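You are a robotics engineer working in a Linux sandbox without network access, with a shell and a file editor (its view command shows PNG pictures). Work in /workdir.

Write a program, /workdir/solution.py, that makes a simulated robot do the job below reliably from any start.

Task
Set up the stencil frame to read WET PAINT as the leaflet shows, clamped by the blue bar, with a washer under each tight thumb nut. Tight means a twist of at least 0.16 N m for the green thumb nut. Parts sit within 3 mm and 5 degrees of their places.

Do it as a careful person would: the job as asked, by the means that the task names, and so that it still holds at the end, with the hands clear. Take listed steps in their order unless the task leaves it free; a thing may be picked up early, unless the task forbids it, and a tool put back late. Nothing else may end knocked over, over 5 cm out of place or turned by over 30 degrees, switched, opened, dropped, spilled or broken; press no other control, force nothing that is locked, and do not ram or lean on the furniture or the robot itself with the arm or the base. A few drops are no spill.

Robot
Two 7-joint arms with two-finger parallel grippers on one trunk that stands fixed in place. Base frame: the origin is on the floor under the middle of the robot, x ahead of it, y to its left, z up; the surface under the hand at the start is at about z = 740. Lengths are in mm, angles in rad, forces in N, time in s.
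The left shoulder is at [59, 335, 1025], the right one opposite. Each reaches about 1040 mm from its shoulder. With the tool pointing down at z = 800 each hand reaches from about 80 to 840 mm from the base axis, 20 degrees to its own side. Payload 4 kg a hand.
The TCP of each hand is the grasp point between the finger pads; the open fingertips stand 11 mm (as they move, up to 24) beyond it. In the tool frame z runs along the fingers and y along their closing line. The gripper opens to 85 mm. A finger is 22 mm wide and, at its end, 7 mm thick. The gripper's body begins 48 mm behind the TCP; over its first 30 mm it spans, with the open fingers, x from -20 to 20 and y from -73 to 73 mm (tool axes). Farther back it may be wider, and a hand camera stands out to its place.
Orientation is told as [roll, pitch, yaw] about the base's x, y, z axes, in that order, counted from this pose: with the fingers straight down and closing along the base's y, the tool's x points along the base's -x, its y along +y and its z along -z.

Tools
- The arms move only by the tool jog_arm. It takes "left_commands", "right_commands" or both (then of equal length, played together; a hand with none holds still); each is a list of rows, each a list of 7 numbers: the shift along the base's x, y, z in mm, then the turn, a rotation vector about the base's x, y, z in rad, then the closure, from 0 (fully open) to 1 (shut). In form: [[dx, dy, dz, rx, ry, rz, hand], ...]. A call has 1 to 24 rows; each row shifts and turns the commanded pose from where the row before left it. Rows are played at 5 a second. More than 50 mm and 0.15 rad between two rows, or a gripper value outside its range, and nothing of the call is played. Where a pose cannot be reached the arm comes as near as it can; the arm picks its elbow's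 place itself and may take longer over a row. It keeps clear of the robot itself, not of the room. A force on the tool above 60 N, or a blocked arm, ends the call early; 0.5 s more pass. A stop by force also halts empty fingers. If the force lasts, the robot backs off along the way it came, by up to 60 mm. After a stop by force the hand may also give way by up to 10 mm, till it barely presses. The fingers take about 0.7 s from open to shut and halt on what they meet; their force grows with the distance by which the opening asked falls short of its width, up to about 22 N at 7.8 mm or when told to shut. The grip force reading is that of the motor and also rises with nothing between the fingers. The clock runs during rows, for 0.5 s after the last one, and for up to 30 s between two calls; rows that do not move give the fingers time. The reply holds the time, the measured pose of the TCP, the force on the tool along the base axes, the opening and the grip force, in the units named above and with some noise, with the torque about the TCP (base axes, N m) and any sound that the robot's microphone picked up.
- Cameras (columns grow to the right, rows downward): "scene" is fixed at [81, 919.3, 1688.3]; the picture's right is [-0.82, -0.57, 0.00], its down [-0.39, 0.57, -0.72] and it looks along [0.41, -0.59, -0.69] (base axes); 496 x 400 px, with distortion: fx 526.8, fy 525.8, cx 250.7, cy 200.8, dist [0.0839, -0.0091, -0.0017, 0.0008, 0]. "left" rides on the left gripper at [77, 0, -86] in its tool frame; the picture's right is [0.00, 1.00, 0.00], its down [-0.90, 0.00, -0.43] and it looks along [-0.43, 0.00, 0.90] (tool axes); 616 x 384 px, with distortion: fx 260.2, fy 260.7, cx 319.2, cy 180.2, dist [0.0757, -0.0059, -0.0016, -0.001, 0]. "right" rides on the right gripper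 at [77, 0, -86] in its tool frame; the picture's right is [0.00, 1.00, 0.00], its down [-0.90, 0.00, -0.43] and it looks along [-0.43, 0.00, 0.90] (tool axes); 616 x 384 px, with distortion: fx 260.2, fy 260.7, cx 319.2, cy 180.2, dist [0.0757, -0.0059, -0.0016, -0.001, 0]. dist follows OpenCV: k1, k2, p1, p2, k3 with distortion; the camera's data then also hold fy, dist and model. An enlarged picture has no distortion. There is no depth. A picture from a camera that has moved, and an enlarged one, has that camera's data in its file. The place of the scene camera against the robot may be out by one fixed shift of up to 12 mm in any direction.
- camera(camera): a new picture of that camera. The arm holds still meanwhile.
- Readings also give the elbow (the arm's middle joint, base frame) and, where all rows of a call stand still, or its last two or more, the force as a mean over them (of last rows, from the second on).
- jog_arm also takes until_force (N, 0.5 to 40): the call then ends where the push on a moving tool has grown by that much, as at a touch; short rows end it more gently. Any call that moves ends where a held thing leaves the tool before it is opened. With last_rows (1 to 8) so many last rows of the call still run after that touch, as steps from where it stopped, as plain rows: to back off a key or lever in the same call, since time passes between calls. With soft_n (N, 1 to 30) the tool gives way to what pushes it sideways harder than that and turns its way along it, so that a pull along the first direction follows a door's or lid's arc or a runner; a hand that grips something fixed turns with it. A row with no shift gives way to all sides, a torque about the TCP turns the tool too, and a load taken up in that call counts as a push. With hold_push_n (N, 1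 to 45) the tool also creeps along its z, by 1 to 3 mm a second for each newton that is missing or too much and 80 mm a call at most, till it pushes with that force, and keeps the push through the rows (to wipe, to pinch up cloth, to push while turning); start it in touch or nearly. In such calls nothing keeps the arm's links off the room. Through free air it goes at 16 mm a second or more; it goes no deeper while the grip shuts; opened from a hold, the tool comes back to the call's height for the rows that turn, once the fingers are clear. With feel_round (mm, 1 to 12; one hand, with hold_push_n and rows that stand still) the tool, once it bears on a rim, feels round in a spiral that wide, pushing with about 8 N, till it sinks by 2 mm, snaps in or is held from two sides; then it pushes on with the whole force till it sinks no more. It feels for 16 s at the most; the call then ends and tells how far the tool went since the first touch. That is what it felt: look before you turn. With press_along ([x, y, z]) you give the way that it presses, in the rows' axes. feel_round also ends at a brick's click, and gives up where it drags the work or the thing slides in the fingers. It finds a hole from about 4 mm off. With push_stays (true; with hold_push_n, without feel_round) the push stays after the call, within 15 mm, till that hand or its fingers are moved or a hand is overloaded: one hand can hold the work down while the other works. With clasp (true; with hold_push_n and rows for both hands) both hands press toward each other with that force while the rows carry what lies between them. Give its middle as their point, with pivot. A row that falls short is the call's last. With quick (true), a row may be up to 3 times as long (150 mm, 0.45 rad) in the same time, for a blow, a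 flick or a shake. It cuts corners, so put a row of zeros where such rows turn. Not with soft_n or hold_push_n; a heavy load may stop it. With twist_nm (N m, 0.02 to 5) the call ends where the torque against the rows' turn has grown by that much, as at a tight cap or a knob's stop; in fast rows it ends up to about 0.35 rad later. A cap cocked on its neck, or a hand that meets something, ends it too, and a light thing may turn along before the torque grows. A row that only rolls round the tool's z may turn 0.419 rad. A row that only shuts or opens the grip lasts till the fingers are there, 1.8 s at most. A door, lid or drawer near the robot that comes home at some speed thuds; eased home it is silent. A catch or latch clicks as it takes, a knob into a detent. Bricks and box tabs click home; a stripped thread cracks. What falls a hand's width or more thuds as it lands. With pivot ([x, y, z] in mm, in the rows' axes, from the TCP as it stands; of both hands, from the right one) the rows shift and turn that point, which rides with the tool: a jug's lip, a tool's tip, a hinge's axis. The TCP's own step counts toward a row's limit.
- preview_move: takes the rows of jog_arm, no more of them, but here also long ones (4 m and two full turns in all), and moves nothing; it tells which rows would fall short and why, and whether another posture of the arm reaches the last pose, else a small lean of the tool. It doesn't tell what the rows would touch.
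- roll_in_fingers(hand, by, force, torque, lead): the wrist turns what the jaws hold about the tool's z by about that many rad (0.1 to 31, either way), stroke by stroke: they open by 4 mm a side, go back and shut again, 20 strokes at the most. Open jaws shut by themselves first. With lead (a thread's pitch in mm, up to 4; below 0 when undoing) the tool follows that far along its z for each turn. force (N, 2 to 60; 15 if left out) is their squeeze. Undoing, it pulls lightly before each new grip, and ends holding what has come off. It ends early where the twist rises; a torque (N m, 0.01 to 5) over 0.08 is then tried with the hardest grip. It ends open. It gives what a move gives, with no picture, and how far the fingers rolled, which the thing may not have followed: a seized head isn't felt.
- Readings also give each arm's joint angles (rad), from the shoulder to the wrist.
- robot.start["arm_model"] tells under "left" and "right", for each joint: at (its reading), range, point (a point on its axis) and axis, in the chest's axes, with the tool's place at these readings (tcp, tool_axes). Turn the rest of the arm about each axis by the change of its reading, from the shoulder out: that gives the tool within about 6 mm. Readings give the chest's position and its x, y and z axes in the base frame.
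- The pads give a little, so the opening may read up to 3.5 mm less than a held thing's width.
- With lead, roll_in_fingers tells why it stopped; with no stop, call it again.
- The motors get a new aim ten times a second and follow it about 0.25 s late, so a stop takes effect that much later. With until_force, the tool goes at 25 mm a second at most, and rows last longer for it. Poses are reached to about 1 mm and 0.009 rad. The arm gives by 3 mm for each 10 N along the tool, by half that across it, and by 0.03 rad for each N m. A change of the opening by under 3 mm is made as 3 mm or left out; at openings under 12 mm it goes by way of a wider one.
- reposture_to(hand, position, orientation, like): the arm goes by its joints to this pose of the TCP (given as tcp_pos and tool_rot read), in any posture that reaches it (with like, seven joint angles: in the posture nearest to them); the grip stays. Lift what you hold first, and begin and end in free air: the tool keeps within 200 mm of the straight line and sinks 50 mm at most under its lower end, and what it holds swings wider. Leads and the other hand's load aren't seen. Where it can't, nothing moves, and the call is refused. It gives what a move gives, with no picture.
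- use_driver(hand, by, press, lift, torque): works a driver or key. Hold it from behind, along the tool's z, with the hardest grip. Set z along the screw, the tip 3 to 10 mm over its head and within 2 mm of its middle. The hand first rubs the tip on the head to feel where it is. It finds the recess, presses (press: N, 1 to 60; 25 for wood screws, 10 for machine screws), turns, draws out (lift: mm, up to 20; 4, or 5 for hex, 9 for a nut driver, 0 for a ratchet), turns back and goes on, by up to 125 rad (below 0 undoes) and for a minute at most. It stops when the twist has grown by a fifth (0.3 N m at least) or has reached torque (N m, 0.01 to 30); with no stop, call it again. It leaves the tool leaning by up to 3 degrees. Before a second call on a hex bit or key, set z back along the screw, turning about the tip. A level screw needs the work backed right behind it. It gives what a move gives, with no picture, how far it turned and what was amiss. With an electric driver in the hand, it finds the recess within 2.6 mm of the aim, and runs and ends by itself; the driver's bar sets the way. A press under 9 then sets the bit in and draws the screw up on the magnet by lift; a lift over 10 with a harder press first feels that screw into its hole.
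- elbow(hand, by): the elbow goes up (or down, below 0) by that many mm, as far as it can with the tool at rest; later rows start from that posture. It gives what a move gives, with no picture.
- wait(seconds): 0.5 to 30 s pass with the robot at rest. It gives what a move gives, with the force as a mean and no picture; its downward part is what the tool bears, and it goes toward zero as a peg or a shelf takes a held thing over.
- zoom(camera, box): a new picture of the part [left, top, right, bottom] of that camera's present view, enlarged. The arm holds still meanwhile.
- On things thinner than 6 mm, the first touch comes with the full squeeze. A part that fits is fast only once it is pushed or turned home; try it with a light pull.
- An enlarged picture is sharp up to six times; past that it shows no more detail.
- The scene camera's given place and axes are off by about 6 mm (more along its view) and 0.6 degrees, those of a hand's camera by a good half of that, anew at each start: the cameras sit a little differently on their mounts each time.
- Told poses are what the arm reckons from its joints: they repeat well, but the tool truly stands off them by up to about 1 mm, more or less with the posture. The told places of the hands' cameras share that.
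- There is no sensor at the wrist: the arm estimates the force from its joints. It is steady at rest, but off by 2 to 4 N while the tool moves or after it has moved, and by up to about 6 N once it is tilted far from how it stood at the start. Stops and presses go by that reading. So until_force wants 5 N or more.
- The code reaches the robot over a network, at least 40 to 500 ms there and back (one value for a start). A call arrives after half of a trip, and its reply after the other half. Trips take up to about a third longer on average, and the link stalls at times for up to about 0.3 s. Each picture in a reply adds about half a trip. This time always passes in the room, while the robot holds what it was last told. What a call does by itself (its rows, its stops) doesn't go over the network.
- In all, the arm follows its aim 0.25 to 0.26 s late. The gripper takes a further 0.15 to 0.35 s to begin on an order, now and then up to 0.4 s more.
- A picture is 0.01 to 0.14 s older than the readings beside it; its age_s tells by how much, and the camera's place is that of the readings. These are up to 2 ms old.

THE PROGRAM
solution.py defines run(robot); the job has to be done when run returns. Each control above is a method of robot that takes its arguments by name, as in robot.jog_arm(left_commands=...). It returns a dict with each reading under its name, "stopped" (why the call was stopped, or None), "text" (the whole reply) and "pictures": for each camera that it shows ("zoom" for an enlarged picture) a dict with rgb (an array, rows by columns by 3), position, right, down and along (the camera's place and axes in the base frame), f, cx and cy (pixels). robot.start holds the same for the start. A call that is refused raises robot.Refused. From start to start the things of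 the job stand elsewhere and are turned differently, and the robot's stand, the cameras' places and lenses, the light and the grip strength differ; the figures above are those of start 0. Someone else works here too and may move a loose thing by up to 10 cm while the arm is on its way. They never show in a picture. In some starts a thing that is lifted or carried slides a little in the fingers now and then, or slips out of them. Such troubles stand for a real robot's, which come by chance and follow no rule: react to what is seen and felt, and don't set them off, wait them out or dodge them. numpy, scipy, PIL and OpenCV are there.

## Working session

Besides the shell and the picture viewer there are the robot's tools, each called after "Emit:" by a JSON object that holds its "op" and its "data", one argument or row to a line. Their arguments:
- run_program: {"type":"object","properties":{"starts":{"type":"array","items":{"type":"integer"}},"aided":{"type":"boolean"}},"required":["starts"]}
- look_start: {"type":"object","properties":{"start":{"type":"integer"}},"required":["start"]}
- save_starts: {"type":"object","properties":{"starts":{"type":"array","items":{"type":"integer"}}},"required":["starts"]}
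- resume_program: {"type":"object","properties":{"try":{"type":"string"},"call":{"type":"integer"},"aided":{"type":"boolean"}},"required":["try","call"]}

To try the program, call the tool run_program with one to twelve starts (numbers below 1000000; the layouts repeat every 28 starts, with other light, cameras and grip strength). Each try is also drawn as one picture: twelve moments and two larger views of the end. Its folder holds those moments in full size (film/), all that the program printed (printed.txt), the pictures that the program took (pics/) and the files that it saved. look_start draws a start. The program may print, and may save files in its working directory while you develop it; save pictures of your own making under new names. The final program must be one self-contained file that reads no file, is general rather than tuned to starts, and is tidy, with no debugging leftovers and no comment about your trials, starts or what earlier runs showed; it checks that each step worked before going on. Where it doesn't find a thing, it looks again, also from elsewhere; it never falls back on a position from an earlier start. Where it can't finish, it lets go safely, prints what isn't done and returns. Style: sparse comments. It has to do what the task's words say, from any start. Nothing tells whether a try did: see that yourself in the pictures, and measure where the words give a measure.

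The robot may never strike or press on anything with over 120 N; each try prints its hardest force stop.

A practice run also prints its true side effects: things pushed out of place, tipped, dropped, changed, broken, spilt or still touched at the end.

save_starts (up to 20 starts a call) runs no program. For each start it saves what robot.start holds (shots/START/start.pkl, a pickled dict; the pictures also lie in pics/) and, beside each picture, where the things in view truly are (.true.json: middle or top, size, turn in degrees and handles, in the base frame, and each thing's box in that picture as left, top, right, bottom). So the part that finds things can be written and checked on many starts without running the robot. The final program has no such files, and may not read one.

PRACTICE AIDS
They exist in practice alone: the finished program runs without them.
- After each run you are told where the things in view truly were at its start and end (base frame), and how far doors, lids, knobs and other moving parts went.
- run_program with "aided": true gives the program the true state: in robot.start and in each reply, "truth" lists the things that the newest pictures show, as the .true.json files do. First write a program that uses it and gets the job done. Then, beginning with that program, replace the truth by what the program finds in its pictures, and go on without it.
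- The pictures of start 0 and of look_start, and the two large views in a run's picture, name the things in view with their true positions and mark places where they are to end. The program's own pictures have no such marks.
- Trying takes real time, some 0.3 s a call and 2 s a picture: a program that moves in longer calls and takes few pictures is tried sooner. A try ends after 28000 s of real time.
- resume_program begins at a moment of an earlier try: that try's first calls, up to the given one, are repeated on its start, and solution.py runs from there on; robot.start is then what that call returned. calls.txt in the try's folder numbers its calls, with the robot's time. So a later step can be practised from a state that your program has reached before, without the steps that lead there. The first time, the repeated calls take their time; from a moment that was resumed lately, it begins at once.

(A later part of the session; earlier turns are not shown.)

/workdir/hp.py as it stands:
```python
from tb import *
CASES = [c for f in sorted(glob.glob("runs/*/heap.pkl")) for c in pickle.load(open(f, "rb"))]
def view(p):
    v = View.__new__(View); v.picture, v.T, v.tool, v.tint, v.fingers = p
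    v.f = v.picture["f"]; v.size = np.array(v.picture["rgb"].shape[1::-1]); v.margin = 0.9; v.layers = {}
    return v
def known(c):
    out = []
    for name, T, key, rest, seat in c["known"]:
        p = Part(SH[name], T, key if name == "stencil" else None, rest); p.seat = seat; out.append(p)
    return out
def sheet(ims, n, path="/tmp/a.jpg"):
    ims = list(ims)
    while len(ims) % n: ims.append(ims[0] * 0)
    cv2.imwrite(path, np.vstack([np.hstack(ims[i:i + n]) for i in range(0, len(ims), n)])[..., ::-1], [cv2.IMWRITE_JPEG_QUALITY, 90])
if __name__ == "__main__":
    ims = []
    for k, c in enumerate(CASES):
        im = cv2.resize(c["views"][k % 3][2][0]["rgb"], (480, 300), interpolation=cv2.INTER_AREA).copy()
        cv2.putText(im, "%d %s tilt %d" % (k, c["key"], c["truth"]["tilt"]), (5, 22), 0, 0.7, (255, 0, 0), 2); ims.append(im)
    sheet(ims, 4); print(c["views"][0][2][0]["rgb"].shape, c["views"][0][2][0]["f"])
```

```bash
cd /workdir && sed -n 1,330p src/f_job.py
```

```text
# ---------------------------------------------------------------- doing the job

# pinch: the gripped point; beyond: how far the fingertips pass it; floor: the least height of their corners;
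# swings: the tool's leans about the closing line, the best first. The fingertips ride up over a washer on a bare
# top, so that is taken with the corners of a steeply leaning hand.
Handling = namedtuple("Handling", "width opening pinch beyond floor yaws swings")
SWINGS, LOW_SWING, HIGH_SWING = (0, -0.1, 0.1, -0.2, 0.2, -0.35, 0.35, -0.5, 0.5), -0.62, 1.0
HANDLING = {
    "stencil": Handling(2.0, 14.0, (0, LIP_V, 10), 5.5, 4.5, (0, PI), SWINGS),
    "bar": Handling(15.0, 27.0, (0, 0, 8), 3.5, 4.0, (0, PI), SWINGS[:3]),
    "washer": Handling(20.0, 31.0, (0, 0, 1), 4.5, -8.0, (-PI / 2, PI / 2), SWINGS),
    "bare washer": Handling(19.0, 27.0, (0, 0, 0), 9.4, 1.0, ALL_YAWS[::3], (HIGH_SWING,)),
    "nut": Handling(25.6, 38.0, (0, 0, 11), 7.0, 3.0, ALL_YAWS[::6], SWINGS),
    "nut on its side": Handling(25.6, 38.0, (0, 0, 13), 7.0, 3.0, (0, PI), (HIGH_SWING, 0.75, 0.5, 0.25, 0, -0.25)),
    "nut on its top": Handling(25.6, 38.0, (0, 0, 5), 10.5, 2.5, ALL_YAWS[::3], (HIGH_SWING, 0.85)),
}
# The points that have to meet their pins.
HOLES = {"stencil": [(-10, PIN_V, 0), (10, PIN_V, 0), (0, LIP_V, 0)], "bar": [(-STUD_U, 0, 0), (STUD_U, 0, 0)],
         "washer": [(0, 0, 0)], "nut": [(0, 0, 0)]}
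BAR_TOP, NUT_START = FRAME_TOP + 14, STUD_TOP - 10
NUT_SEAT = BAR_TOP + 2
NUT_WAIT = NUT_SEAT + 1  # a nut that bears alone levers the bar's other end up
SNUG, TIGHT, FIRM = 0.1, 0.21, 0.36
TRIES = 15
Plan = namedtuple("Plan", "cost hand grasp grip")


@lru_cache(maxsize=None)
def grasps(kind):
    """Tool poses in the part's axes: cost, the pose to close at, and the pose that the pads then give."""
    how = HANDLING[kind]
    skews = (0, -0.25, 0.25) if kind == "washer" else (0,)
    shifts = {"stencil": (0, -6, 6), "bar": (0, -15, 15)}.get(kind, (0,))
    sides = (0, -3.5, 3.5) if kind in ("stencil", "bar") else (0,)
    cants = (0, -0.07, 0.07, -0.14, 0.14) if kind == "stencil" else (0,)
    tips = grid([-11, 11], [-how.opening / 2 - 5, how.opening / 2 + 5], [tip_reach(how.opening)])
    back = DOWN @ pose((0, 0, how.beyond - tip_reach(how.width)))
    options = []
    for yaw, skew, shift, side, swing, cant in product(how.yaws, skews, shifts, sides, how.swings, cants):
        pinch = pose(np.add(how.pinch, (shift, 0, 0)), yaw + skew)
        grasp = pinch @ pose((0, side, 0), lean=(cant, swing, 0)) @ back
        square = pinch @ pose(lean=(0, swing, 0)) @ back
        lift = max(0, how.floor - apply(grasp, tips)[:, 2].min())
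        cost = 60 * abs(swing - how.swings[0]) + 250 * abs(cant) + 40 * abs(skew) + 1.5 * abs(shift) + 3.5 * abs(side)
        options.append((cost, raised(grasp, lift), raised(square, lift)))
    return sorted(options, key=lambda option: option[0])


def righted(shape, grip):
    """The least tilt to which a tipped nut can be swung above the bench, and the tool's pose for it."""
    swung = [tool((0, 0, 0), lean=(0, swing, 0)) for swing in np.linspace(LOW_SWING, HIGH_SWING, 19)]
    return cheapest([(tilt_of(T @ grip @ shape.edges[0].lie), T) for T in swung])


def turned(seat, shape):
    """The poses in the frame that are as good as this one."""
    count = {"stencil": 1, "bar": 2}.get(shape.name, 12)
    return [seat @ pose(yaw=2 * PI * k / count) for k in range(count)]


def lean_limit(shape):
    return HIGH_SWING + 0.15 if shape is WASHER else 0.3


def cheapest(options):
    return min(options, key=lambda option: option[0], default=None)


class Job(Bench):
    def __init__(self, robot):
        super().__init__(robot)
        self.steps = [(letter, pose((PITCH * (slot - 4), 0, FRAME_TOP))) for slot, letter in enumerate(TEXT)]
        self.steps.append(("bar", pose((0, STUD_V, FRAME_TOP + 2))))
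        self.steps += [(key, pose((u, STUD_V, z))) for key, z in (("washer", BAR_TOP), ("nut", NUT_START))
                       for u in (-STUD_U, STUD_U)]
        self.tried, self.doubted = [], []
        self.setbacks, self.dice = 0, np.random.default_rng(0)
        self.failures = (Trouble, robot.Refused, ValueError)

    def open_steps(self, count=None):
        placed = [part for part in self.parts if part.seat is not None]
        return [(key, seat) for key, seat in self.steps[:count]
                if not any(part.key == key and apart(seat, part.seat) < 1 for part in placed)]

    # -------- choosing how to take a part

    def whim(self):
        """A cost that varies the choices after a setback."""
        return self.dice.uniform(0, 10 * max(0, self.setbacks - 1))

    def seat_for(self, hand, shape, grip, seat):
        """The cost and the pose of the best way to bring a part to its seat with this grip, or None."""
        options = []
        for option in turned(seat, shape):
            T = hand.frame @ option @ inv(grip)
            if (lean_of(T) < lean_limit(shape) and hand.reaches(T, 20) and hand.reaches(raised(T, 45), 20)
                    and self.leaflets.gap(apply(T, hand_points(0))) > 5):
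                # The camera should be over free pins, over the frame when at a stud, and away from the other hand.
                toward = (inv(hand.frame) @ T)[0, 0]
                cost = {"stencil": -4 * toward, "bar": -10 * hand.side * T[1, 0]}.get(
                    shape.name, 30 + 30 * toward * np.sign(seat[0, 3]))
                options.append((cost + abs(hand.angles(T)[2] - PI), option))
        return cheapest(options)

    def plan(self, part, seat):
        """The best way to grip the part where it lies, or None."""
        how, best = HANDLING[part.kind], None
        body, fingers = hand_points(how.opening), finger_points(how.opening)
        points, span = (np.vstack([fingers, body]), 160) if how.swings[0] else (fingers, 60)
        near = [solid for solid in self.obstacles(part) if box_gap(apply(part.T, how.pinch), *solid) < span]
        for base, grasp, square in grasps(part.kind):
            if best and base > best.cost + 10:
                break
            T = part.T @ grasp
            hands = [hand for hand in self.hands if hand.reaches(T) and hand.reaches(raised(T, 50))]
            headroom = self.leaflets.gap(apply(T, body)) if hands else 0
            if headroom < 5:
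                continue
            room = min([box_gap(apply(T, points), *solid).min() for solid in near], default=9)
            if room < 1 and part.rest is None and not part.fallen():
                continue
            base += max(0, 20 - headroom) + 7 * max(0, 4 - room)
            for hand in hands:
                if part.tipped:
                    onward = (50 * righted(part.shape, inv(square))[0], None)
                else:
                    onward = self.seat_for(hand, part.shape, inv(square), seat)
                cost = base + (onward[0] if onward else 120) + apart(hand.T, T) / 100 + self.whim()
                cost += 30 * sum(each is hand and offset(T, tried) < 15 for each, tried in self.tried)
                cost += 8 * abs(how.swings[0] * np.cos(hand.angles(T)[2]))  # a steep lean suits the arm best sideways
                if (onward or part.rest is None) and (best is None or cost < best.cost):
                    best = Plan(cost, hand, grasp, inv(square))
        return best

    # -------- taking

    def confirm(self, hand, part):
        """Look at the part from just above it; a part that has gone is struck off."""
        view, solids = hand.look(), self.seated_solids(part.shape)
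        if part.shape is BAR or part.fallen():
            spread = freedom(part.shape, True)
            if part.shape is BAR:  # only its middle shows
                spread = [0.01, 3, 2 if part.fallen() else 0.6, 0.004, 0.004, 0.01]
            if part.heaped:
                found = fit(lettered(part.key), [view], part.T, [2, 2, 1, 0.03, 0.03, 0.03], (3, 2, 1.5))
            else:
                found = fit(part.shape, [view], part.T, spread, (6, 4, 2, 1.5), solids)
            note("confirm", hand, [view], [(part.shape, found)], solids, found.T)
            now = Part(part.shape, found.T, part.key) if found.quality > 0.6 else None
        else:
            shape, guess = (NUT if part.tipped else part.shape, part.T) if part.rest is None else (REST, part.rest)
            yaws = yaw_of(guess) + np.radians(np.arange(-12, 13, 3))
            now = self.examine(hand, shape, np.r_[guess[:2, 3], BENCH], 14 if part.tipped else 9, solids, yaws)
        same = now and now.key in (part.key, "?") and now.kind == part.kind
        if not same or abs(yaw_of(inv(now.T) @ part.T)) > 0.3:
            self.lose(part)
            if now:
                self.record(now)
            raise Trouble("the %s isn't as it was" % part.name)
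        part.shape, part.T, part.rest, part.floor = now.shape, now.T, now.rest, now.floor

    def pick(self, part, plan):
        hand, how = plan.hand, HANDLING[part.kind]
        hand.opening = how.opening
        self.travel(hand, raised(part.T @ plan.grasp, 45))
        self.confirm(hand, part)
        goal = part.T @ plan.grasp
        hand.move(raised(goal, 18))
        hand.settle(raised(goal, 18), [(0, 0, 20)], within=0.7, tries=3)
        if hand.move(goal, step=6, until_force=8) and hand.T[2, 3] > goal[2, 3] + 2.5:
            self.lose(part)
            raise Trouble("the fingers came down on something beside the %s" % part.name)
        if part.kind == "bare washer":
            hand.sink(8, 8, 6)
        hand.open(0.0)
        log("  pick", show(inv(goal) @ hand.T), hand.width)
        if not 0.5 * how.width < hand.width < how.width + 2.5:
            hand.open(how.opening)
            self.lose(part)
            raise Trouble("the fingers missed the %s" % part.name)
        off = apply(inv(hand.T) @ part.T, how.pinch) - apply(plan.grip, how.pinch)
        grip = shifted(plan.grip, off * (1, 0, 1))  # along their closing line the pads centre the part
        hand.part, hand.grip, hand.held_width = part, grip, hand.width
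        hand.rise(12)

    def way_out(self, part, seat, limit):
        """The slide that best brings the part to where it can be gripped, if it costs under the limit."""
        if limit < 10 or part.rest is not None or part.fallen():
            return None
        rim = apply(part.T, box_points(part.shape.boxes[0], 12))
        rim = rim[rim[:, 2] > part.T[2, 3] + 1]
        near = [solid for solid in self.obstacles(part) if box_gap(rim, *solid).min() < 210]
        options = []
        for length, angle in product((15, *range(30, 200, 20)), np.radians(np.arange(0, 360, 15))):
            shift = length * np.array([np.cos(angle), np.sin(angle), 0])
            swept = np.vstack([rim + s * shift for s in np.linspace(15 / length, 1, length // 10)])
            room = min([box_gap(swept, *solid).min() for solid in near], default=9)
            cost = length / 2 + 15 * max(0, 8 - room) + 10 * max(0, -self.leaflets.gap(swept))
            options.append((cost + self.whim(), shift))
        best, home = (limit, None), part.T
        for cost, shift in sorted(options, key=lambda option: option[0]):
            if cost < best[0]:
                part.T = shifted(home, 0.85 * shift)
                plan = self.plan(part, seat)
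                if plan and cost + plan.cost < best[0]:
                    best = cost + plan.cost, shift
        part.T = home
        return best[1]

    def drag(self, part, shift):
        """Slide a part under the shut fingertips."""
        top = (0, 0, part.shape.boxes[0][1][2])
        middle = apply(part.T, top)
        hand, T = self.vantage(middle, (0, 0, tip_reach(0)), room=6)
        log("DRAG", shift, hand.name, show(T @ DOWN))
        hand.opening = 0.0
        self.travel(hand, raised(T, 55))
        self.confirm(hand, part)
        T = shifted(T, apply(part.T, top) - middle)
        T = raised(T, middle[2] - apply(T, finger_points(0))[:, 2].min())
        self.lose(part)
        if not hand.move(raised(T, 7), step=15, until_force=8) and hand.sink(14, 14, 6):
            log("  touch", hand.T[2, 3] - T[2, 3], hand.force)
            count = int(norm(shift) / 6)
            hand.jog([np.r_[shift / count, 0, 0, 0]] * count)
            part.T = shifted(part.T, shift)
        hand.rise(30)

    # -------- measuring what is held

    def see_grip(self, hand, views, solids=()):
        """Measure how the part sits in the fingers."""
        shape, best = hand.part.shape, None
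        pads = inv(hand.grip) @ pose((0, 0, 18))
        reaches = {"bar": (10, 7, 4, 2.5, 1.5, 1), "stencil": (5, 3, 2, 1.2, 1)}.get(shape.name, (3, 2, 1.2, 0.8, 0.6))
        spread = [4, 0.03 if shape is STENCIL else 0.5, 1.5, 0.002, 0.1, 0.01]
        tip = 0.0375 if shape is BAR else 0.25
        slips = ((0, 0, 0), (-4, 0, 0), (4, 0, 0), (0, 5, 0), (0, 0, -tip), (0, 0, tip), (-9, 0, 0), (9, 0, 0))
        for x, z, swing in slips:
            start = hand.T @ hand.grip @ pads @ pose((x, 0, z), lean=(0, swing, 0)) @ inv(pads)
            found = fit(shape, views, start, spread, reaches, solids, pads)
            if best is None or found.quality > best.quality + 0.03:
                best = found
            if best.quality > 0.85:
                break
        note("grip", hand, views, [(shape, best)], solids, inv(pads) @ inv(hand.grip) @ inv(hand.T) @ best.T @ pads)
        if best.quality < 0.55:
            raise Trouble("the %s doesn't sit well in the fingers" % hand.part.name)
        hand.grip = inv(hand.T) @ best.T

    def measure(self, hand):
        """The frame's pose, with the grip measured in the same pictures."""
        part, views = hand.part, [hand.look()]
        load = [(hand.T @ hand.grip, np.array(box) + [[-2], [2]]) for box in part.shape.boxes]
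        frame = self.see_frame(hand, views, load, lengthwise=part.shape is not BAR)
        if part.shape is BAR:  # the other hand sees one end; its views are shifted to agree on the frame
            helper = self.other(hand)
            ends = self.see_stud(helper)
            agree = frame @ inv(self.see_frame(helper, ends, load))
            for view in ends:
                view.T, view.fingers = agree @ view.T, [(agree @ T, box) for T, box in view.fingers]
            views += ends
        elif part.shape is not STENCIL:
            views = [hand.zoom(apply(hand.T @ hand.grip, (0, 0, 8 * (part.shape is NUT))), 19)]
        self.see_grip(hand, views, self.seated_solids(STENCIL) if part.shape is STENCIL else [])
        return frame

    def near_stud(self, hand):
        studs = apply(hand.frame, [(u, STUD_V, STUD_TOP) for u in (-STUD_U, STUD_U)])
        return studs[(hand.side * studs[:, 1]).argmax()]

    def watch_stud(self, hand):
        hand.opening = 0.0
        self.fly(hand, self.vantage(self.near_stud(hand), (22, 0, 80), [hand], across=hand.frame[:3, 0])[1])

    def see_stud(self, hand):
        return [hand.look(), hand.zoom(self.near_stud(hand), 38)]

    # -------- checking a seat

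    def hover(self, shape, seat):
        """Bring a hand over a seat as if to grip the part in it; returns the hand and the seat as it is turned."""
        grip = inv(grasps(shape.name)[0][2])
        options = []
        for hand in self.hands:
            option = self.seat_for(hand, shape, grip, seat)
            if option:
                T = raised(hand.frame @ option[1] @ inv(grip), 32)
                cost = option[0] + apart(hand.T, T) / 40 + norm(T[:3, 3] - hand.shoulder) / 20
                options.append((cost, hand, T, option[1]))
        if not options:
            raise Trouble("no hand reaches the %s's seat" % shape.name)
        _, hand, T, seat = cheapest(options)
        hand.opening = HANDLING[shape.name].opening
        self.travel(hand, T)
        return hand, seat

    def see_seated(self, hand, part, seat):
        """The pose in the frame of a part that is in or near its seat, or None."""
        shape = part.shape
        views = self.see_stud(hand) if shape is BAR else [hand.look()]
        frame = self.see_frame(hand, views, [(hand.frame @ seat, box) for box in shape.boxes])
        solids = [solid for other in self.seated(shape) if other is not part for solid in other.solids()]
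        about, starts = np.eye(4), [seat]
        if shape is STENCIL:  # one that has missed its pins lies on them, sloping down to its lip
            about, spread = pose((0, LIP_V, 0)), [1.5, 0.7, 0.2, 0.06, 0.004, 0.03]
            starts.append(seat @ about @ pose(lean=(0.1, 0, 0)) @ inv(about))
            solids += [(frame @ seat @ pose((u, PIN_V, 0)), ((-2.5, -2.5, 0), (2.5, 2.5, 8))) for u in (-10, 10)]
        else:
            spread = {"bar": [1, 1, 0.6, 0.004, 0.002, 0.004], "washer": [1.5, 1.5, 0.2, 0.01, 0.01, 0.001],
                      "nut": [0.1, 0.1, 3, 0.01, 0.01, 0.001]}[shape.name]
            solids += [(frame, box) for box in FRAME.boxes[2:]]
            if shape is not BAR:
                views = [hand.zoom(apply(frame @ seat, (0, 0, 8 * (shape is NUT))), 22)]
            if shape is NUT:
                starts += [raised(seat, z - seat[2, 3]) for z in (NUT_SEAT, NUT_START)]
        found = max((fit(shape, views, frame @ start, spread, (3, 2, 1.5, 1), solids, about) for start in starts),
                    key=lambda option: option.quality)
        note("seated", hand, views, [(shape, found)], solids, inv(seat) @ inv(frame) @ found.T)
        return inv(frame) @ found.T if found.quality > 0.6 else None

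    def sits(self, hand, part, seat):
        """Look whether the part is in its seat; of the bar, the end near the hand."""
        at, holes = self.see_seated(hand, part, seat), HOLES[part.shape.name]
        if at is None:
            return False
        miss = apply(at, holes) - apply(seat, holes)
        if part.shape is BAR:
            miss = miss[[norm(apply(hand.frame @ seat, holes) - hand.T[:3, 3], axis=1).argmin()]]
```

```bash
cd /workdir && sed -n 331,620p src/f_job.py; cat z_test4.py; cat src/y_debug.py
```

```text
        log("  sits", np.round(miss, 2).tolist())
        return abs(miss[:, :2]).max() < 2.7 and miss[:, 2].max() < (5 if part.shape is BAR else 3.5)

    def check(self, part, seat, hand=None):
        """Look at the seat, with the given hand from where it stands; a part that is in it is recorded as seated."""
        if part.shape is BAR:
            for each in self.hands:
                self.watch_stud(each)
        elif hand is None:
            hand, seat = self.hover(part.shape, seat)
        if not all(self.sits(each, part, seat) for each in (self.hands if part.shape is BAR else [hand])):
            return False
        if part.rest is not None:
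            self.parts.append(Part(REST, part.rest))
        part.seat, part.T, part.rest = seat, self.hands[0].frame @ seat, None
        self.parts = [known for known in self.parts if known is not part] + [part]
        return True

    # -------- putting

    def line_up(self, hand, seat, within):
        """Bring the held part to a pose in the frame, looking till it is there."""
        holes = HOLES[hand.part.shape.name]
        for attempt in range(5):
            frame = self.measure(hand)
            miss = apply(inv(frame) @ hand.T @ hand.grip, holes) - apply(seat, holes)
            log("  miss", np.round(miss, 2).tolist())
            goal = frame @ seat @ inv(hand.grip)
            if lean_of(goal) > lean_limit(hand.part.shape) + 0.15 or not hand.reaches(goal, 3):
                raise Trouble("the %s has turned too far in the fingers" % hand.part.name)
            level = abs(miss[:, 2]).max() < (2.5 if hand.part.shape is BAR else 1.3)
            if level and norm(miss[:, :2], axis=1).max() < within * (1 + 0.25 * attempt):
                return goal
            if abs(miss).max() > 3:
                hand.move(goal, step=10, turn=0.04, until_force=12)
            hand.settle(goal, apply(hand.grip, holes))
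            if within > 1.5:
                return goal
        raise Trouble("the %s won't line up" % hand.part.name)

    def insert(self, hand, seat):
        part, holes = hand.part, HOLES[hand.part.shape.name]
        is_bar = part.shape is BAR
        above = raised(seat, (PIN_TOP if part.shape is STENCIL else STUD_TOP) + (6 if is_bar else 2.2) - seat[2, 3])
        # A stencil comes down a little way off its neighbour, till it is past the neighbour's lip.
        aside = sum(3 * np.sign(seat[0, 3] - other.seat[0, 3]) for other in self.seated(STENCIL)
                    if part.shape is STENCIL and apart(seat, other.seat) < 1.5 * PITCH)
        high = shifted(above, (aside, 0, 10))
        self.travel(hand, hand.frame @ raised(high, max(0, CRUISE + 12 * is_bar - BENCH - high[2, 3])) @ inv(hand.grip))
        if is_bar:
            self.watch_stud(self.other(hand))
        hand.move(raised(self.line_up(hand, high, 9), -10), step=4, until_force=7)
        for _ in range(4):
            goal = self.line_up(hand, above, 0.55)
            drop = above[2, 3] - seat[2, 3] + (-2.5 if is_bar else 0.3)
            hand.sink(drop, 6, 7)
            if part.shape is STENCIL:
                if self.sits(hand, part, seat):
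                    return
            else:
                miss = apply(inv(self.measure(hand)) @ hand.T @ hand.grip, holes) - apply(seat, holes)
                log("  down", np.round(miss, 2).tolist())
                if miss[:, 2].max() < (15 if is_bar else 5.5) and abs(miss[:, :2]).max() < 3.5:
                    return
            hand.rise(goal[2, 3] + 2 - hand.T[2, 3])
        raise Trouble("the %s won't go on" % part.name)

    def release(self, hand, seat):
        """Let go, and look whether the part has stayed in its seat."""
        part = hand.part
        part.T = hand.T @ hand.grip
        self.lose(part)
        hand.open(HANDLING[part.shape.name].opening)
        if part.shape is NUT:
            self.roll(hand, seat, 2 * PI * (NUT_START - NUT_WAIT))
            seat = raised(seat, NUT_WAIT - NUT_START)
        hand.rise(32)
        if not self.check(part, seat, hand):
            raise Trouble("the %s isn't in its seat" % part.name)
        self.lost.remove(part)

    def free_spot(self, part):
        """The nearest bare place beside the frame that both hands reach."""
        frame = self.hands[0].frame
        spots = grid(np.arange(280, 680, 15), frame[1, 3] + np.arange(-300, 300, 15), [BENCH])
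        for hand in self.hands:
            spots = spots[norm(spots + (0, 0, 330) - hand.shoulder, axis=1) < hand.span - 60]
        outline = brim(circle(0, 0, 42, 16), 0)[:, :3]
        if part.shape is BAR:
            outline = box_points(((-202, -8, 0), (202, 8, 0)), 20)
        points = spots[:, None] + outline @ frame[:3, :3].T
        room = np.min([box_gap(points, *solid) for solid in self.obstacles(part)], axis=(0, 2))
        cost = norm(spots - part.T[:3, 3], axis=1) + 100 * np.maximum(0, 25 - room)
        return pose(spots[cost.argmin()], yaw_of(frame))

    def set_down(self, hand):
        """Lay the held part on a free place: a washer on its rest, a tipped nut as upright as can be."""
        part = hand.part
        place = self.free_spot(part) if part.rest is None else raised(part.rest, 16)
        level, points = inv(hand.grip), np.vstack([finger_points(hand.width), hand.load(), hand_points(hand.width)])
        if part.tipped:
            level = righted(part.shape, hand.grip)[1]
            level = shifted(level, -np.r_[(level @ hand.grip)[:2, 3], apply(level, points)[:, 2].min() + 6])

        def cost(T):
            room = min(box_gap(apply(T, points), *solid).min() for solid in self.obstacles(part))
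            cramped = part.rest is None and min(room, self.headroom(hand, T)) < 5
            return (100 * (not hand.reaches(raised(T, 30))) + 50 * cramped
                    + abs(hand.angles(T)[2] - hand.angles(hand.T)[2]) / 4 + 2 * abs(T[1, 1]) * (part.shape is STENCIL))

        count = 2 if part.shape is BAR or part.rest is not None else 16
        goal = min((place @ pose(yaw=2 * PI * k / count) @ level for k in range(count)), key=cost)
        log("SET", part.kind, show(goal @ DOWN), cost(goal))
        self.travel(hand, raised(goal, 16))
        hand.move(raised(goal, -1), step=5, until_force=7)
        self.lose(part)
        hand.open(HANDLING[part.kind].opening)
        hand.rise(40)

    # -------- the nuts

    def roll(self, hand, seat, by, torque=TIGHT):
        """Turn the nut between the open fingers down its stud; True if it has reached the torque."""
        stud = (hand.frame @ seat)[:2, 3]
        for _ in range(8):
            hand.settle(tool((*stud, hand.T[2, 3]), yaw_of(hand.T @ DOWN)), within=0.6, tries=4)
            reply = self.robot.roll_in_fingers(hand=hand.name, by=float(min(by, 31)), lead=1.0, torque=torque)
            stop, by = hand.read(reply), by - reply["fingers rolled"]
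            log("  roll", torque, stop, reply["fingers rolled"], np.round(hand.T[:2, 3] - stud, 1), hand.width)
            if stop and "torque asked for" in stop:
                return True
            if stop and "nothing" in stop:
                raise Trouble("the nut isn't between the fingers")
            if by < 0.5:
                break
        return False

    def screw(self, nut, torque):
        """Turn a nut that is on its stud down to the torque; with none, to just short of its washer."""
        hand, seat = self.hover(NUT, nut.seat)
        at = self.see_seated(hand, nut, seat)
        if at is None:
            self.lose(nut)
            raise Trouble("the nut isn't on its stud")
        height, end = np.clip(at[2, 3], NUT_SEAT, NUT_START), NUT_SEAT if torque else NUT_WAIT
        goal = raised(hand.frame @ seat @ grasps("nut")[0][2], height - seat[2, 3])
        hand.settle(raised(goal, 24), within=0.7, tries=4)
        if hand.move(goal, step=6, until_force=8) and hand.T[2, 3] > goal[2, 3] + 2.5:
            raise Trouble("the fingers came down on the nut")
        reached = self.roll(hand, seat, max(1, 2 * PI * (height - end + (3 if torque else 0))), torque or TIGHT)
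        for _ in range(3 if torque == TIGHT else 0):  # the torque is only estimated, so go well past it
            self.roll(hand, seat, 1.2, FIRM)
        hand.rise(32)
        at = self.see_seated(hand, nut, raised(seat, end - seat[2, 3]))
        if at is None or at[2, 3] > end + 1.8 or (torque and not reached):
            raise Trouble("the nut isn't down tight")
        nut.seat = raised(seat, end - seat[2, 3])
        return True

    # -------- the steps

    def relocate_frame(self):
        hand = min(self.hands, key=lambda each: 1000 * bool(each.part) - each.side * each.frame[1, 3])
        found = self.find_frame(hand)
        for each in self.hands:
            each.frame = found
        self.frame_moved(hand, found)
        self.frame_lost, self.frame_found = False, True

    def note_slips(self):
        for hand in self.hands:
            if hand.part and hand.slipped():
                self.lose(hand.part)
                hand.part = None

    def recover(self):
        """Get back to a known bench, and to empty hands unless it is only the frame that has moved."""
        self.note_slips()
        if self.frame_lost:
            self.relocate_frame()
            if not self.lost:
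                return
        for hand in self.hands:
            if hand.part:
                self.set_down(hand)
        while self.lost or (self.doubted and not self.setbacks):
            if not self.lost:
                self.lose(self.doubted.pop())
            part = self.lost[-1]
            seats = [seat for key, seat in self.open_steps()
                     if key == part.key and apart(self.hands[0].frame @ seat, part.T) < 30]
            if part.key in self.missing() and not any(self.check(part, seat) for seat in seats):
                self.hunt(part.key, part.T)
            self.lost.pop()

    def fetch(self, key, seat):
        """Take a part for the seat; returns the hand that holds it, or None if the part had to be slid first."""
        if not self.loose(key):
            self.hunt(key)
        goal, options = self.hands[0].frame @ seat, []
        for part in self.loose(key):
            plan = self.plan(part, seat)
            options.append(((plan.cost if plan else 400) + apart(part.T, goal) / 10 - 300 * part.fallen(), plan, part))
        _, plan, part = cheapest(options)
        log("PLAN", part.name, show(part.T), plan and (round(plan.cost), plan.hand.name, show(plan.grasp @ DOWN)))
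        shift = self.way_out(part, seat, plan.cost - 90 if plan else 400)
        if shift is not None:
            self.drag(part, shift)
            return None
        if plan is None:
            self.lose(part)
            raise Trouble("the %s is out of reach" % part.name)
        if part.shape is STENCIL and part.fallen():  # lifting it may unseat those that it lies on
            self.doubted = [other for other in self.seated(STENCIL)
                            if other in self.doubted or apart(other.T, part.T) < 70]
        self.tried.append((plan.hand, part.T @ plan.grasp))
        self.pick(part, plan)
        return plan.hand

    def place(self, count):
        """Work on the first open seat; True once so many seats are filled."""
        for key, seat in self.open_steps(count)[:1]:
            hand = next((each for each in self.hands if each.part), None) or self.fetch(key, seat)
            ready = hand and hand.part.key == key and not hand.part.tipped
            option = ready and self.seat_for(hand, hand.part.shape, hand.grip, seat)
            if option:
                self.insert(hand, option[1])
                self.release(hand, option[1])
        return not self.open_steps(count)

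    def turn_nut(self, index, torque):
        if not self.place(len(self.steps)):
            return False
        nut = sorted(self.seated(NUT), key=lambda part: part.seat[0, 3])[index]
        return (not torque and nut.seat[2, 3] < NUT_WAIT + 0.5) or self.screw(nut, torque)

    def prepare(self, hand):
        if not hand.calibrated:
            self.calibrate(hand)
        self.survey(hand)
        return True

    def persist(self, step, *details):
        """Repeat a step till it has worked, looking again after each setback."""
        reason, self.frame_found = "it keeps going wrong", False
        for attempt in range(TRIES):
            self.setbacks = attempt
            try:
                self.recover()
                if step(*details):
                    return
            except self.failures as trouble:
                log_trouble(trouble)
                reason, self.frame_lost = trouble, self.frame_lost or isinstance(trouble, FrameLost)
        raise Trouble(reason)

    def stand_back(self):
        """Empty the hands, and take them back to where they began."""
        self.note_slips()
        for action, hand in product((self.set_down, Hand.let_go), self.hands):
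            if hand.part:
                with suppress(*self.failures):
                    action(hand)
        for goal, hand in product((Hand.home, Hand.first_pose), self.hands):
            with suppress(*self.failures):
                self.fly(hand, goal(hand))

    def run(self):
        try:
            for hand in self.hands:
                self.persist(self.prepare, hand)
            dump(self)
            for count in range(1, len(self.steps) + 1):
                self.persist(self.place, count)
            for index, torque in ((0, 0), (1, 0), (1, SNUG), (0, TIGHT), (1, TIGHT), (0, TIGHT)):
                self.persist(self.turn_nut, index, torque)
        except Trouble as trouble:
            left = ["placing the " + name_of(key) for key, _ in self.open_steps()] + ["tightening the nuts"]
            print("Stopped: %s. Not done: %s." % (trouble, ", ".join(left)))
        self.stand_back()


def run(robot):
    Job(robot).run()
import base64, zlib
class Test(Job):
    def insert(self, hand, seat):
        part = hand.part
        if self.drops:
            u, v = yaw = self.drops.pop(0)
            if part.rest is not None: self.parts.append(Part(REST, part.rest)); part.rest = None
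            rest = min([p.T for p in self.parts if p.shape is REST] + self.rests, key=lambda T: apart(T, part.T))
            goals = [rest @ pose((u, v, 25), k * PI / 6) @ inv(hand.grip) for k in range(12)]
            goal = min(goals, key=lambda T: 100 * (not hand.reaches(T, 30)) + 100 * (self.headroom(hand, T) < 10) + abs(hand.angles(T)[2] - hand.roll))
            self.travel(hand, goal)
            self.robot.jog_arm(**{hand.name + "_commands": [[0, 0, 0, 0, 0, 0, 0.5]] * 3})
            print("TROUBLE DROPPED", part.name, u, v, yaw)
            hand.jog([np.zeros(6)] * 4)
        super().insert(hand, seat)
    def record(self, part):
        log("RECORD", part.kind, repr(part.key), show(inv(self.hands[0].frame) @ part.T))
        super().record(part)
    def check(self, part, seat, hand=None):
        ok = super().check(part, seat, hand)
        log("CHECK", part.name, ok)
        return ok
def run(robot):
    global TRIES
    TRIES = OPT.get("tries", 30)
    hands, parts, leaf, _ = pickle.loads(zlib.decompress(base64.b64decode(BLOB)))
    def init(self, robot, name):
        vars(self).update(hands[name == "right"]); self.part = self.view = None; self.robot = robot
    Hand.__init__ = init
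    Hand.first_pose = lambda self: self.upright((490, 240 * self.side, 1040), 0.4)
    job = Test(robot)
    reply = robot.wait(seconds=0.5)
    for h in job.hands: h.read(reply); h.opening = 0.0
    SH = {"rest": REST, "stencil": STENCIL, "bar": BAR, "washer": WASHER, "nut": NUT}
    job.parts = [Part(SH[n], T, key if n == "stencil" else None, rest) for n, T, key, rest in parts]
    job.leaflets = Leaflets.__new__(Leaflets); vars(job.leaflets).update(leaf)
    Leaflets.__init__ = lambda self, charts: vars(self).update(leaf)
    for key, seat in job.steps[:OPT["done"]]:
        part = min(job.loose(key), key=lambda p: apart(p.T, job.hands[0].frame @ seat)); part.seat = seat; part.T = job.hands[0].frame @ seat
    job.rests = [p.rest for p in job.parts if p.rest is not None]
    job.drops = list(OPT["drops"])
    if OPT.get('calm', 1): job.whim = lambda: job.dice.uniform(0, 10 * max(0, min(job.setbacks, 3) - 1))
    try:
        for count in range(OPT["done"] + 1, OPT["upto"] + 1):
            job.persist(job.place, count)
    except Trouble as trouble:
        print("Stopped", trouble)
    job.stand_back()

import pickle, time, builtins
def print(*a, **k):
    with open("log.txt", "a") as f: builtins.print(*a, file=f)
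    if str(a[0]).startswith(("TROUBLE", "Stopped")): builtins.print(*a, flush=True)
_N = [0]
def show(T):
    x = untwist(T)
    return "(%.1f %.1f %.1f | %.2f %.2f %.2f)" % (*x[:3], *np.degrees(yaw_and_lean(T)[1][:2]), np.degrees(yaw_of(T)))
def note(tag, hand, views, items, solids, T):
    _N[0] += 1
    print("  #%d %s %s %s %s" % (_N[0], tag, hand.name[0] if hand else "", " ".join("%s q%.2f s%.2f" % (s.name, f.quality, f.seen) for s, f in items), show(T)), flush=True)
    ims = []
    for view in views:
        im = view.picture["rgb"].copy()
        for shape, f in items:
            home = view.T
            view.T = home @ f.mount
            for e in shape.edges:
                P = view.outline(e, f.T)[0]
                for x, y in view.project(P[view.shows(P, solids)]):
                    im[int(round(y)), int(round(x))] = (255, 0, 0)
            view.T = home
        ims.append(im[:384])
    cv2.imwrite("n%03d.jpg" % _N[0], np.hstack(ims)[..., ::-1], [cv2.IMWRITE_JPEG_QUALITY, 92])
    pickle.dump(([(v.picture, v.T, v.tool, v.tint, v.fingers) for v in views], [(s.name, f.T) for s, f in items], solids), open("n%03d.pkl" % _N[0], "wb"))
def log(*a):
    print(*a, flush=True)

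def dump(job):
    hands = [{k: v for k, v in vars(h).items() if k not in ("robot", "view", "part")} for h in job.hands]
    parts = [(p.shape.name, p.T, p.key, p.rest) for p in job.parts]
    pickle.dump((hands, parts, vars(job.leaflets), [(c.view.picture, c.view.T, c.view.tint, c.paper, c.shown) for c in job.charts]), open("state.pkl", "wb"))


def log_jog(hand, stop):
    if lean_of(hand.T) > 0.55 or hand.flipped: print("   steep", hand.name, show(hand.T @ DOWN), hand.debug, flush=True)
    if hand.part and (hand.slipped() or (stop and "as much as was asked" not in stop) or abs(hand.width - hand.held_width) > 0.7):
        at = hand.T @ hand.grip
        print("HELD", hand.part.name, "width", hand.width, "of", hand.held_width, "at", np.round(at[:3, 3], 1), "before", np.round(hand.part.T[:3, 3], 1), stop, flush=True)
    elif stop and "as much as was asked" not in stop:
        print("STOP", stop, flush=True)
def log_trouble(trouble):
    print("TROUBLE", type(trouble).__name__, trouble, flush=True)
    if not isinstance(trouble, Trouble):
        import traceback; traceback.print_exc()
def log_read(hand, reply):
    hand.debug = (reply[hand.name + "_joint angles"], reply[hand.name + "_elbow"])
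```

```bash
cd /workdir && ls runs | tail -40 | tr '\n' ' '; echo; cat wa.py; grep -n "RECORD\|TROUBLE\|PLAN\|washer q" runs/061_start59/log.txt | cut -c1-170 | head -150
```

```text
045_start19 045_start20 046_start34 046_start36 046_start39 046_start41 046_start42 046_start43 046_start44 046_start45 046_start46 046_start47 046_start48 046_start56 047_start42 048_start42 049_start42 050_start42 051_start45 052_start45 053_start46 054_start46 055_start44 056_start44 057_start42 058_start42 059_start21 059_start22 059_start23 059_start24 059_start25 059_start26 059_start27 059_start57 059_start58 059_start59 059_start60 059_start61 060_start59 061_start59 
from hp import *
import re, os
from multiprocessing import Pool
items = []
for d in sorted(glob.glob("runs/0[3-6]*")):
    f = d + "/log.txt" if os.path.exists(d + "/log.txt") else d + "/printed.txt"
    if int(d[5:8]) < 38 or not os.path.exists(f): continue
    for l in open(f):
        m = re.match(r"\s+#(\d+) (examine|confirm) \w (rest|washer) q([\d.]+) s([\d.]+)", l)
        if m and float(m[4]) > 0.6 and os.path.exists("%s/n%03d.pkl" % (d, int(m[1]))): items.append((d, int(m[1]), m[3], float(m[4])))
def one(it):
    d, n, kind, q = it
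    vs, its, solids = pickle.load(open("%s/n%03d.pkl" % (d, n), "rb"))
    v, T = view(vs[0]), its[0][1]
    if kind == "rest":
        on = search(WASHER, v, T[:3, 3] + 16 * UP, 9, 0.5, [yaw_of(T)])
        if not on: return None
        w = fit(WASHER, [v], on[0][1], [2, 2, 0.4, 0.004, 0.004, 0.001], (1.5, 1, 0.7)); T, q = w.T, w.quality
    px = v.project(apply(T, brim(circle(0, 0, 6.8, 24), 2)[:, :3]))[None]
    out = v.project(apply(T, brim(circle(0, 0, 13, 24), 0)[:, :3]))[None]
    col = [float(v.sample(c, px).mean()) for c in ("wood", "yellow", "blue", "green")]
    tot = float(v.sample("total", px).mean()); bench = float(np.median(v.layer("total")))
    c = v.project(T[:3, 3]); r = int(16 * v.f / apply(inv(v.T), T[:3, 3])[2])
    crop = cv2.getRectSubPix(v.picture["rgb"], (2 * r, 2 * r), tuple(map(float, c)))
    return it, q, T[2, 3], col, tot / bench, cv2.resize(crop, (96, 96), interpolation=cv2.INTER_AREA)
if __name__ == "__main__":
    print(len(items))
    with Pool(2) as p: res = [r for r in p.map(one, items) if r]
    pickle.dump(res, open("/tmp/wa.pkl", "wb"))
    res = [r for r in res if r[1] > 0.45]
    ims = []
    res.sort(key=lambda r: -r[3][0])
    sel = res[:60] + sorted(res[60:], key=lambda r: r[4])[:40] + sorted(res[60:], key=lambda r: r[1])[:20]
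    for it, q, z, col, b, im in sel:
        im = np.vstack([im, np.zeros((30, 96, 3), np.uint8)])
        cv2.putText(im, "%s q%.2f z%d" % (it[2][0], q, z - 740), (1, 108), 0, 0.38, (255, 255, 255)); cv2.putText(im, "w%.2f b%.2f" % (col[0], b), (1, 122), 0, 0.38, (255, 255, 0)); ims.append(im)
    sheet(ims, 15); print(len(res))
1:PLAN washer (649.4 464.8 755.9 | 0.08 0.04 89.83) (3, 'left', '(0.0 0.0 20.6 | 0.00 0.00 90.00)')
3:RECORD rest 'rest' (-313.4 35.3 0.8 | -0.40 0.40 179.13)
4:TROUBLE Trouble the washer isn't as it was
7:RECORD rest 'rest' (-313.5 34.5 0.1 | 0.35 -0.09 -0.60)
8:  #4 examine l washer q1.00 s1.00 (640.2 489.7 740.0 | -0.06 -0.06 0.00)
9:RECORD bare washer 'washer' (-329.3 28.6 6.0 | 0.00 0.00 89.98)
10:PLAN washer (725.9 -132.0 756.1 | -0.02 0.07 -80.86) (41, 'left', '(-0.0 -9.4 18.2 | 28.65 -0.00 90.00)')
13:TROUBLE Trouble the fingers missed the washer
16:RECORD rest 'rest' (303.2 115.6 -0.1 | 0.95 -0.06 -170.02)
17:  #8 examine l washer q0.84 s1.00 (721.7 -273.8 784.4 | 1.94 1.07 0.00)
18:RECORD bare washer 'washer' (433.4 108.4 44.4 | -1.07 1.94 89.98)
19:PLAN washer (721.7 -273.8 784.4 | 1.94 1.07 0.00) (28, 'left', '(-6.2 10.7 23.1 | -49.62 -28.65 120.00)')
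20:TROUBLE Trouble the left arm can't reach the pose
21:PLAN washer (721.7 -273.8 784.4 | 1.94 1.07 0.00) (36, 'left', '(-11.9 3.2 23.1 | -14.83 -55.34 165.00)')
22:TROUBLE Trouble the left arm can't reach the pose
23:PLAN washer (721.7 -273.8 784.4 | 1.94 1.07 0.00) (42, 'left', '(-3.2 11.9 23.1 | -55.34 -14.83 105.00)')
25:  #9 confirm l washer q0.35 s1.00 (721.2 -271.2 790.7 | 30.97 29.07 0.21)
26:TROUBLE Trouble the washer isn't as it was
29:  #11 examine l washer q0.81 s1.00 (721.5 -284.0 783.9 | 1.21 2.16 0.00)
30:RECORD bare washer 'washer' (443.6 108.2 43.9 | -2.16 1.21 89.98)
31:PLAN washer (721.5 -284.0 783.9 | 1.21 2.16 0.00) (45, 'left', '(-10.7 6.2 23.1 | -28.65 -49.62 150.00)')
32:TROUBLE Trouble the left arm can't reach the pose
33:PLAN washer (721.5 -284.0 783.9 | 1.21 2.16 0.00) (48, 'right', '(-6.2 10.7 23.1 | -49.62 -28.65 120.00)')
35:  #12 confirm r washer q0.29 s1.00 (717.9 -283.5 795.8 | -3.00 2.91 0.09)
36:TROUBLE Trouble the washer isn't as it was
39:RECORD rest 'rest' (302.9 115.2 0.1 | -0.22 0.47 -170.25)
40:  #15 examine r washer q0.82 s1.00 (597.9 -371.8 779.5 | 1.34 -2.64 -0.00)
41:RECORD bare washer 'washer' (531.4 -15.5 39.5 | 2.64 1.34 89.98)
42:PLAN washer (597.9 -371.8 779.5 | 1.34 -2.64 -0.00) (34, 'left', '(-10.7 6.2 23.1 | -28.65 -49.62 150.00)')
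43:TROUBLE Trouble the left arm can't reach the pose
44:PLAN washer (597.9 -371.8 779.5 | 1.34 -2.64 -0.00) (31, 'left', '(-3.2 11.9 23.1 | -55.34 -14.83 105.00)')
45:TROUBLE Trouble the left arm can't reach the pose
46:PLAN washer (597.9 -371.8 779.5 | 1.34 -2.64 -0.00) (43, 'left', '(0.0 12.4 23.1 | -57.30 0.00 90.00)')
47:TROUBLE Trouble the left arm can't reach the pose
48:PLAN washer (597.9 -371.8 779.5 | 1.34 -2.64 -0.00) (47, 'right', '(-6.2 10.7 23.1 | -49.62 -28.65 120.00)')
50:  #16 confirm r washer q0.19 s1.00 (595.1 -373.4 764.8 | -0.33 -5.80 -0.08)
51:TROUBLE Trouble the washer isn't as it was
54:  #19 examine r washer q0.81 s1.00 (580.9 -380.4 775.1 | 9.73 -6.27 0.00)
55:RECORD bare washer 'washer' (540.0 -32.4 35.1 | 6.28 9.72 89.98)
56:PLAN washer (580.9 -380.4 775.1 | 9.73 -6.27 0.00) (41, 'left', '(-3.2 11.9 23.1 | -55.34 -14.83 105.00)')
57:TROUBLE Trouble the left arm can't reach the pose
58:PLAN washer (580.9 -380.4 775.1 | 9.73 -6.27 0.00) (41, 'left', '(0.0 12.4 23.1 | -57.30 0.00 90.00)')
60:  #20 confirm l washer q0.31 s1.00 (579.9 -380.8 774.7 | 7.61 -4.86 0.00)
61:TROUBLE Trouble the washer isn't as it was
65:TROUBLE Trouble the left arm can't reach the pose
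67:  #22 examine r washer q0.79 s1.00 (580.0 -370.4 776.2 | 3.80 0.91 0.00)
68:RECORD bare washer 'washer' (530.0 -33.4 36.2 | -0.91 3.80 89.98)
69:PLAN washer (580.0 -370.4 776.2 | 3.80 0.91 0.00) (39, 'left', '(0.0 12.4 23.1 | -57.30 0.00 90.00)')
70:TROUBLE Trouble the left arm can't reach the pose
71:PLAN washer (580.0 -370.4 776.2 | 3.80 0.91 0.00) (30, 'left', '(-10.7 6.2 23.1 | -28.65 -49.62 150.00)')
72:TROUBLE Trouble the left arm can't reach the pose
73:PLAN washer (580.0 -370.4 776.2 | 3.80 0.91 0.00) (30, 'left', '(-3.2 11.9 23.1 | -55.34 -14.83 105.00)')
75:  #23 confirm l washer q1.00 s1.00 (578.6 -369.8 782.7 | -1.06 1.16 0.05)
82:TROUBLE Trouble the fingers missed the washer
84:TROUBLE Trouble the left arm can't reach the pose
86:  #25 examine r washer q0.81 s1.00 (579.9 -369.5 776.5 | 2.59 -0.13 -0.00)
87:RECORD bare washer 'washer' (529.1 -33.5 36.5 | 0.13 2.59 89.98)
88:PLAN washer (579.9 -369.5 776.5 | 2.59 -0.13 -0.00) (42, 'right', '(3.2 11.9 23.1 | -55.34 14.83 75.00)')
90:  #26 confirm r washer q1.00 s1.00 (582.3 -369.0 782.5 | -0.96 0.52 0.01)
98:TROUBLE Trouble the fingers missed the washer
101:  #28 examine r washer q0.97 s1.00 (577.9 -381.1 781.3 | 23.93 -2.25 0.00)
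102:RECORD bare washer 'washer' (540.7 -35.5 41.3 | 2.25 23.93 89.98)
103:PLAN washer (577.9 -381.1 781.3 | 23.93 -2.25 0.00) (39, 'left', '(-3.2 11.9 23.1 | -55.34 -14.83 105.00)')
104:TROUBLE Trouble the left arm can't reach the pose
105:PLAN washer (577.9 -381.1 781.3 | 23.93 -2.25 0.00) (34, 'left', '(-6.2 10.7 23.1 | -49.62 -28.65 120.00)')
107:  #29 confirm l washer q1.00 s0.79 (575.5 -379.8 785.0 | 15.65 -3.71 -0.46)
115:TROUBLE Trouble the fingers missed the washer
117:TROUBLE Trouble the left arm can't reach the pose
```

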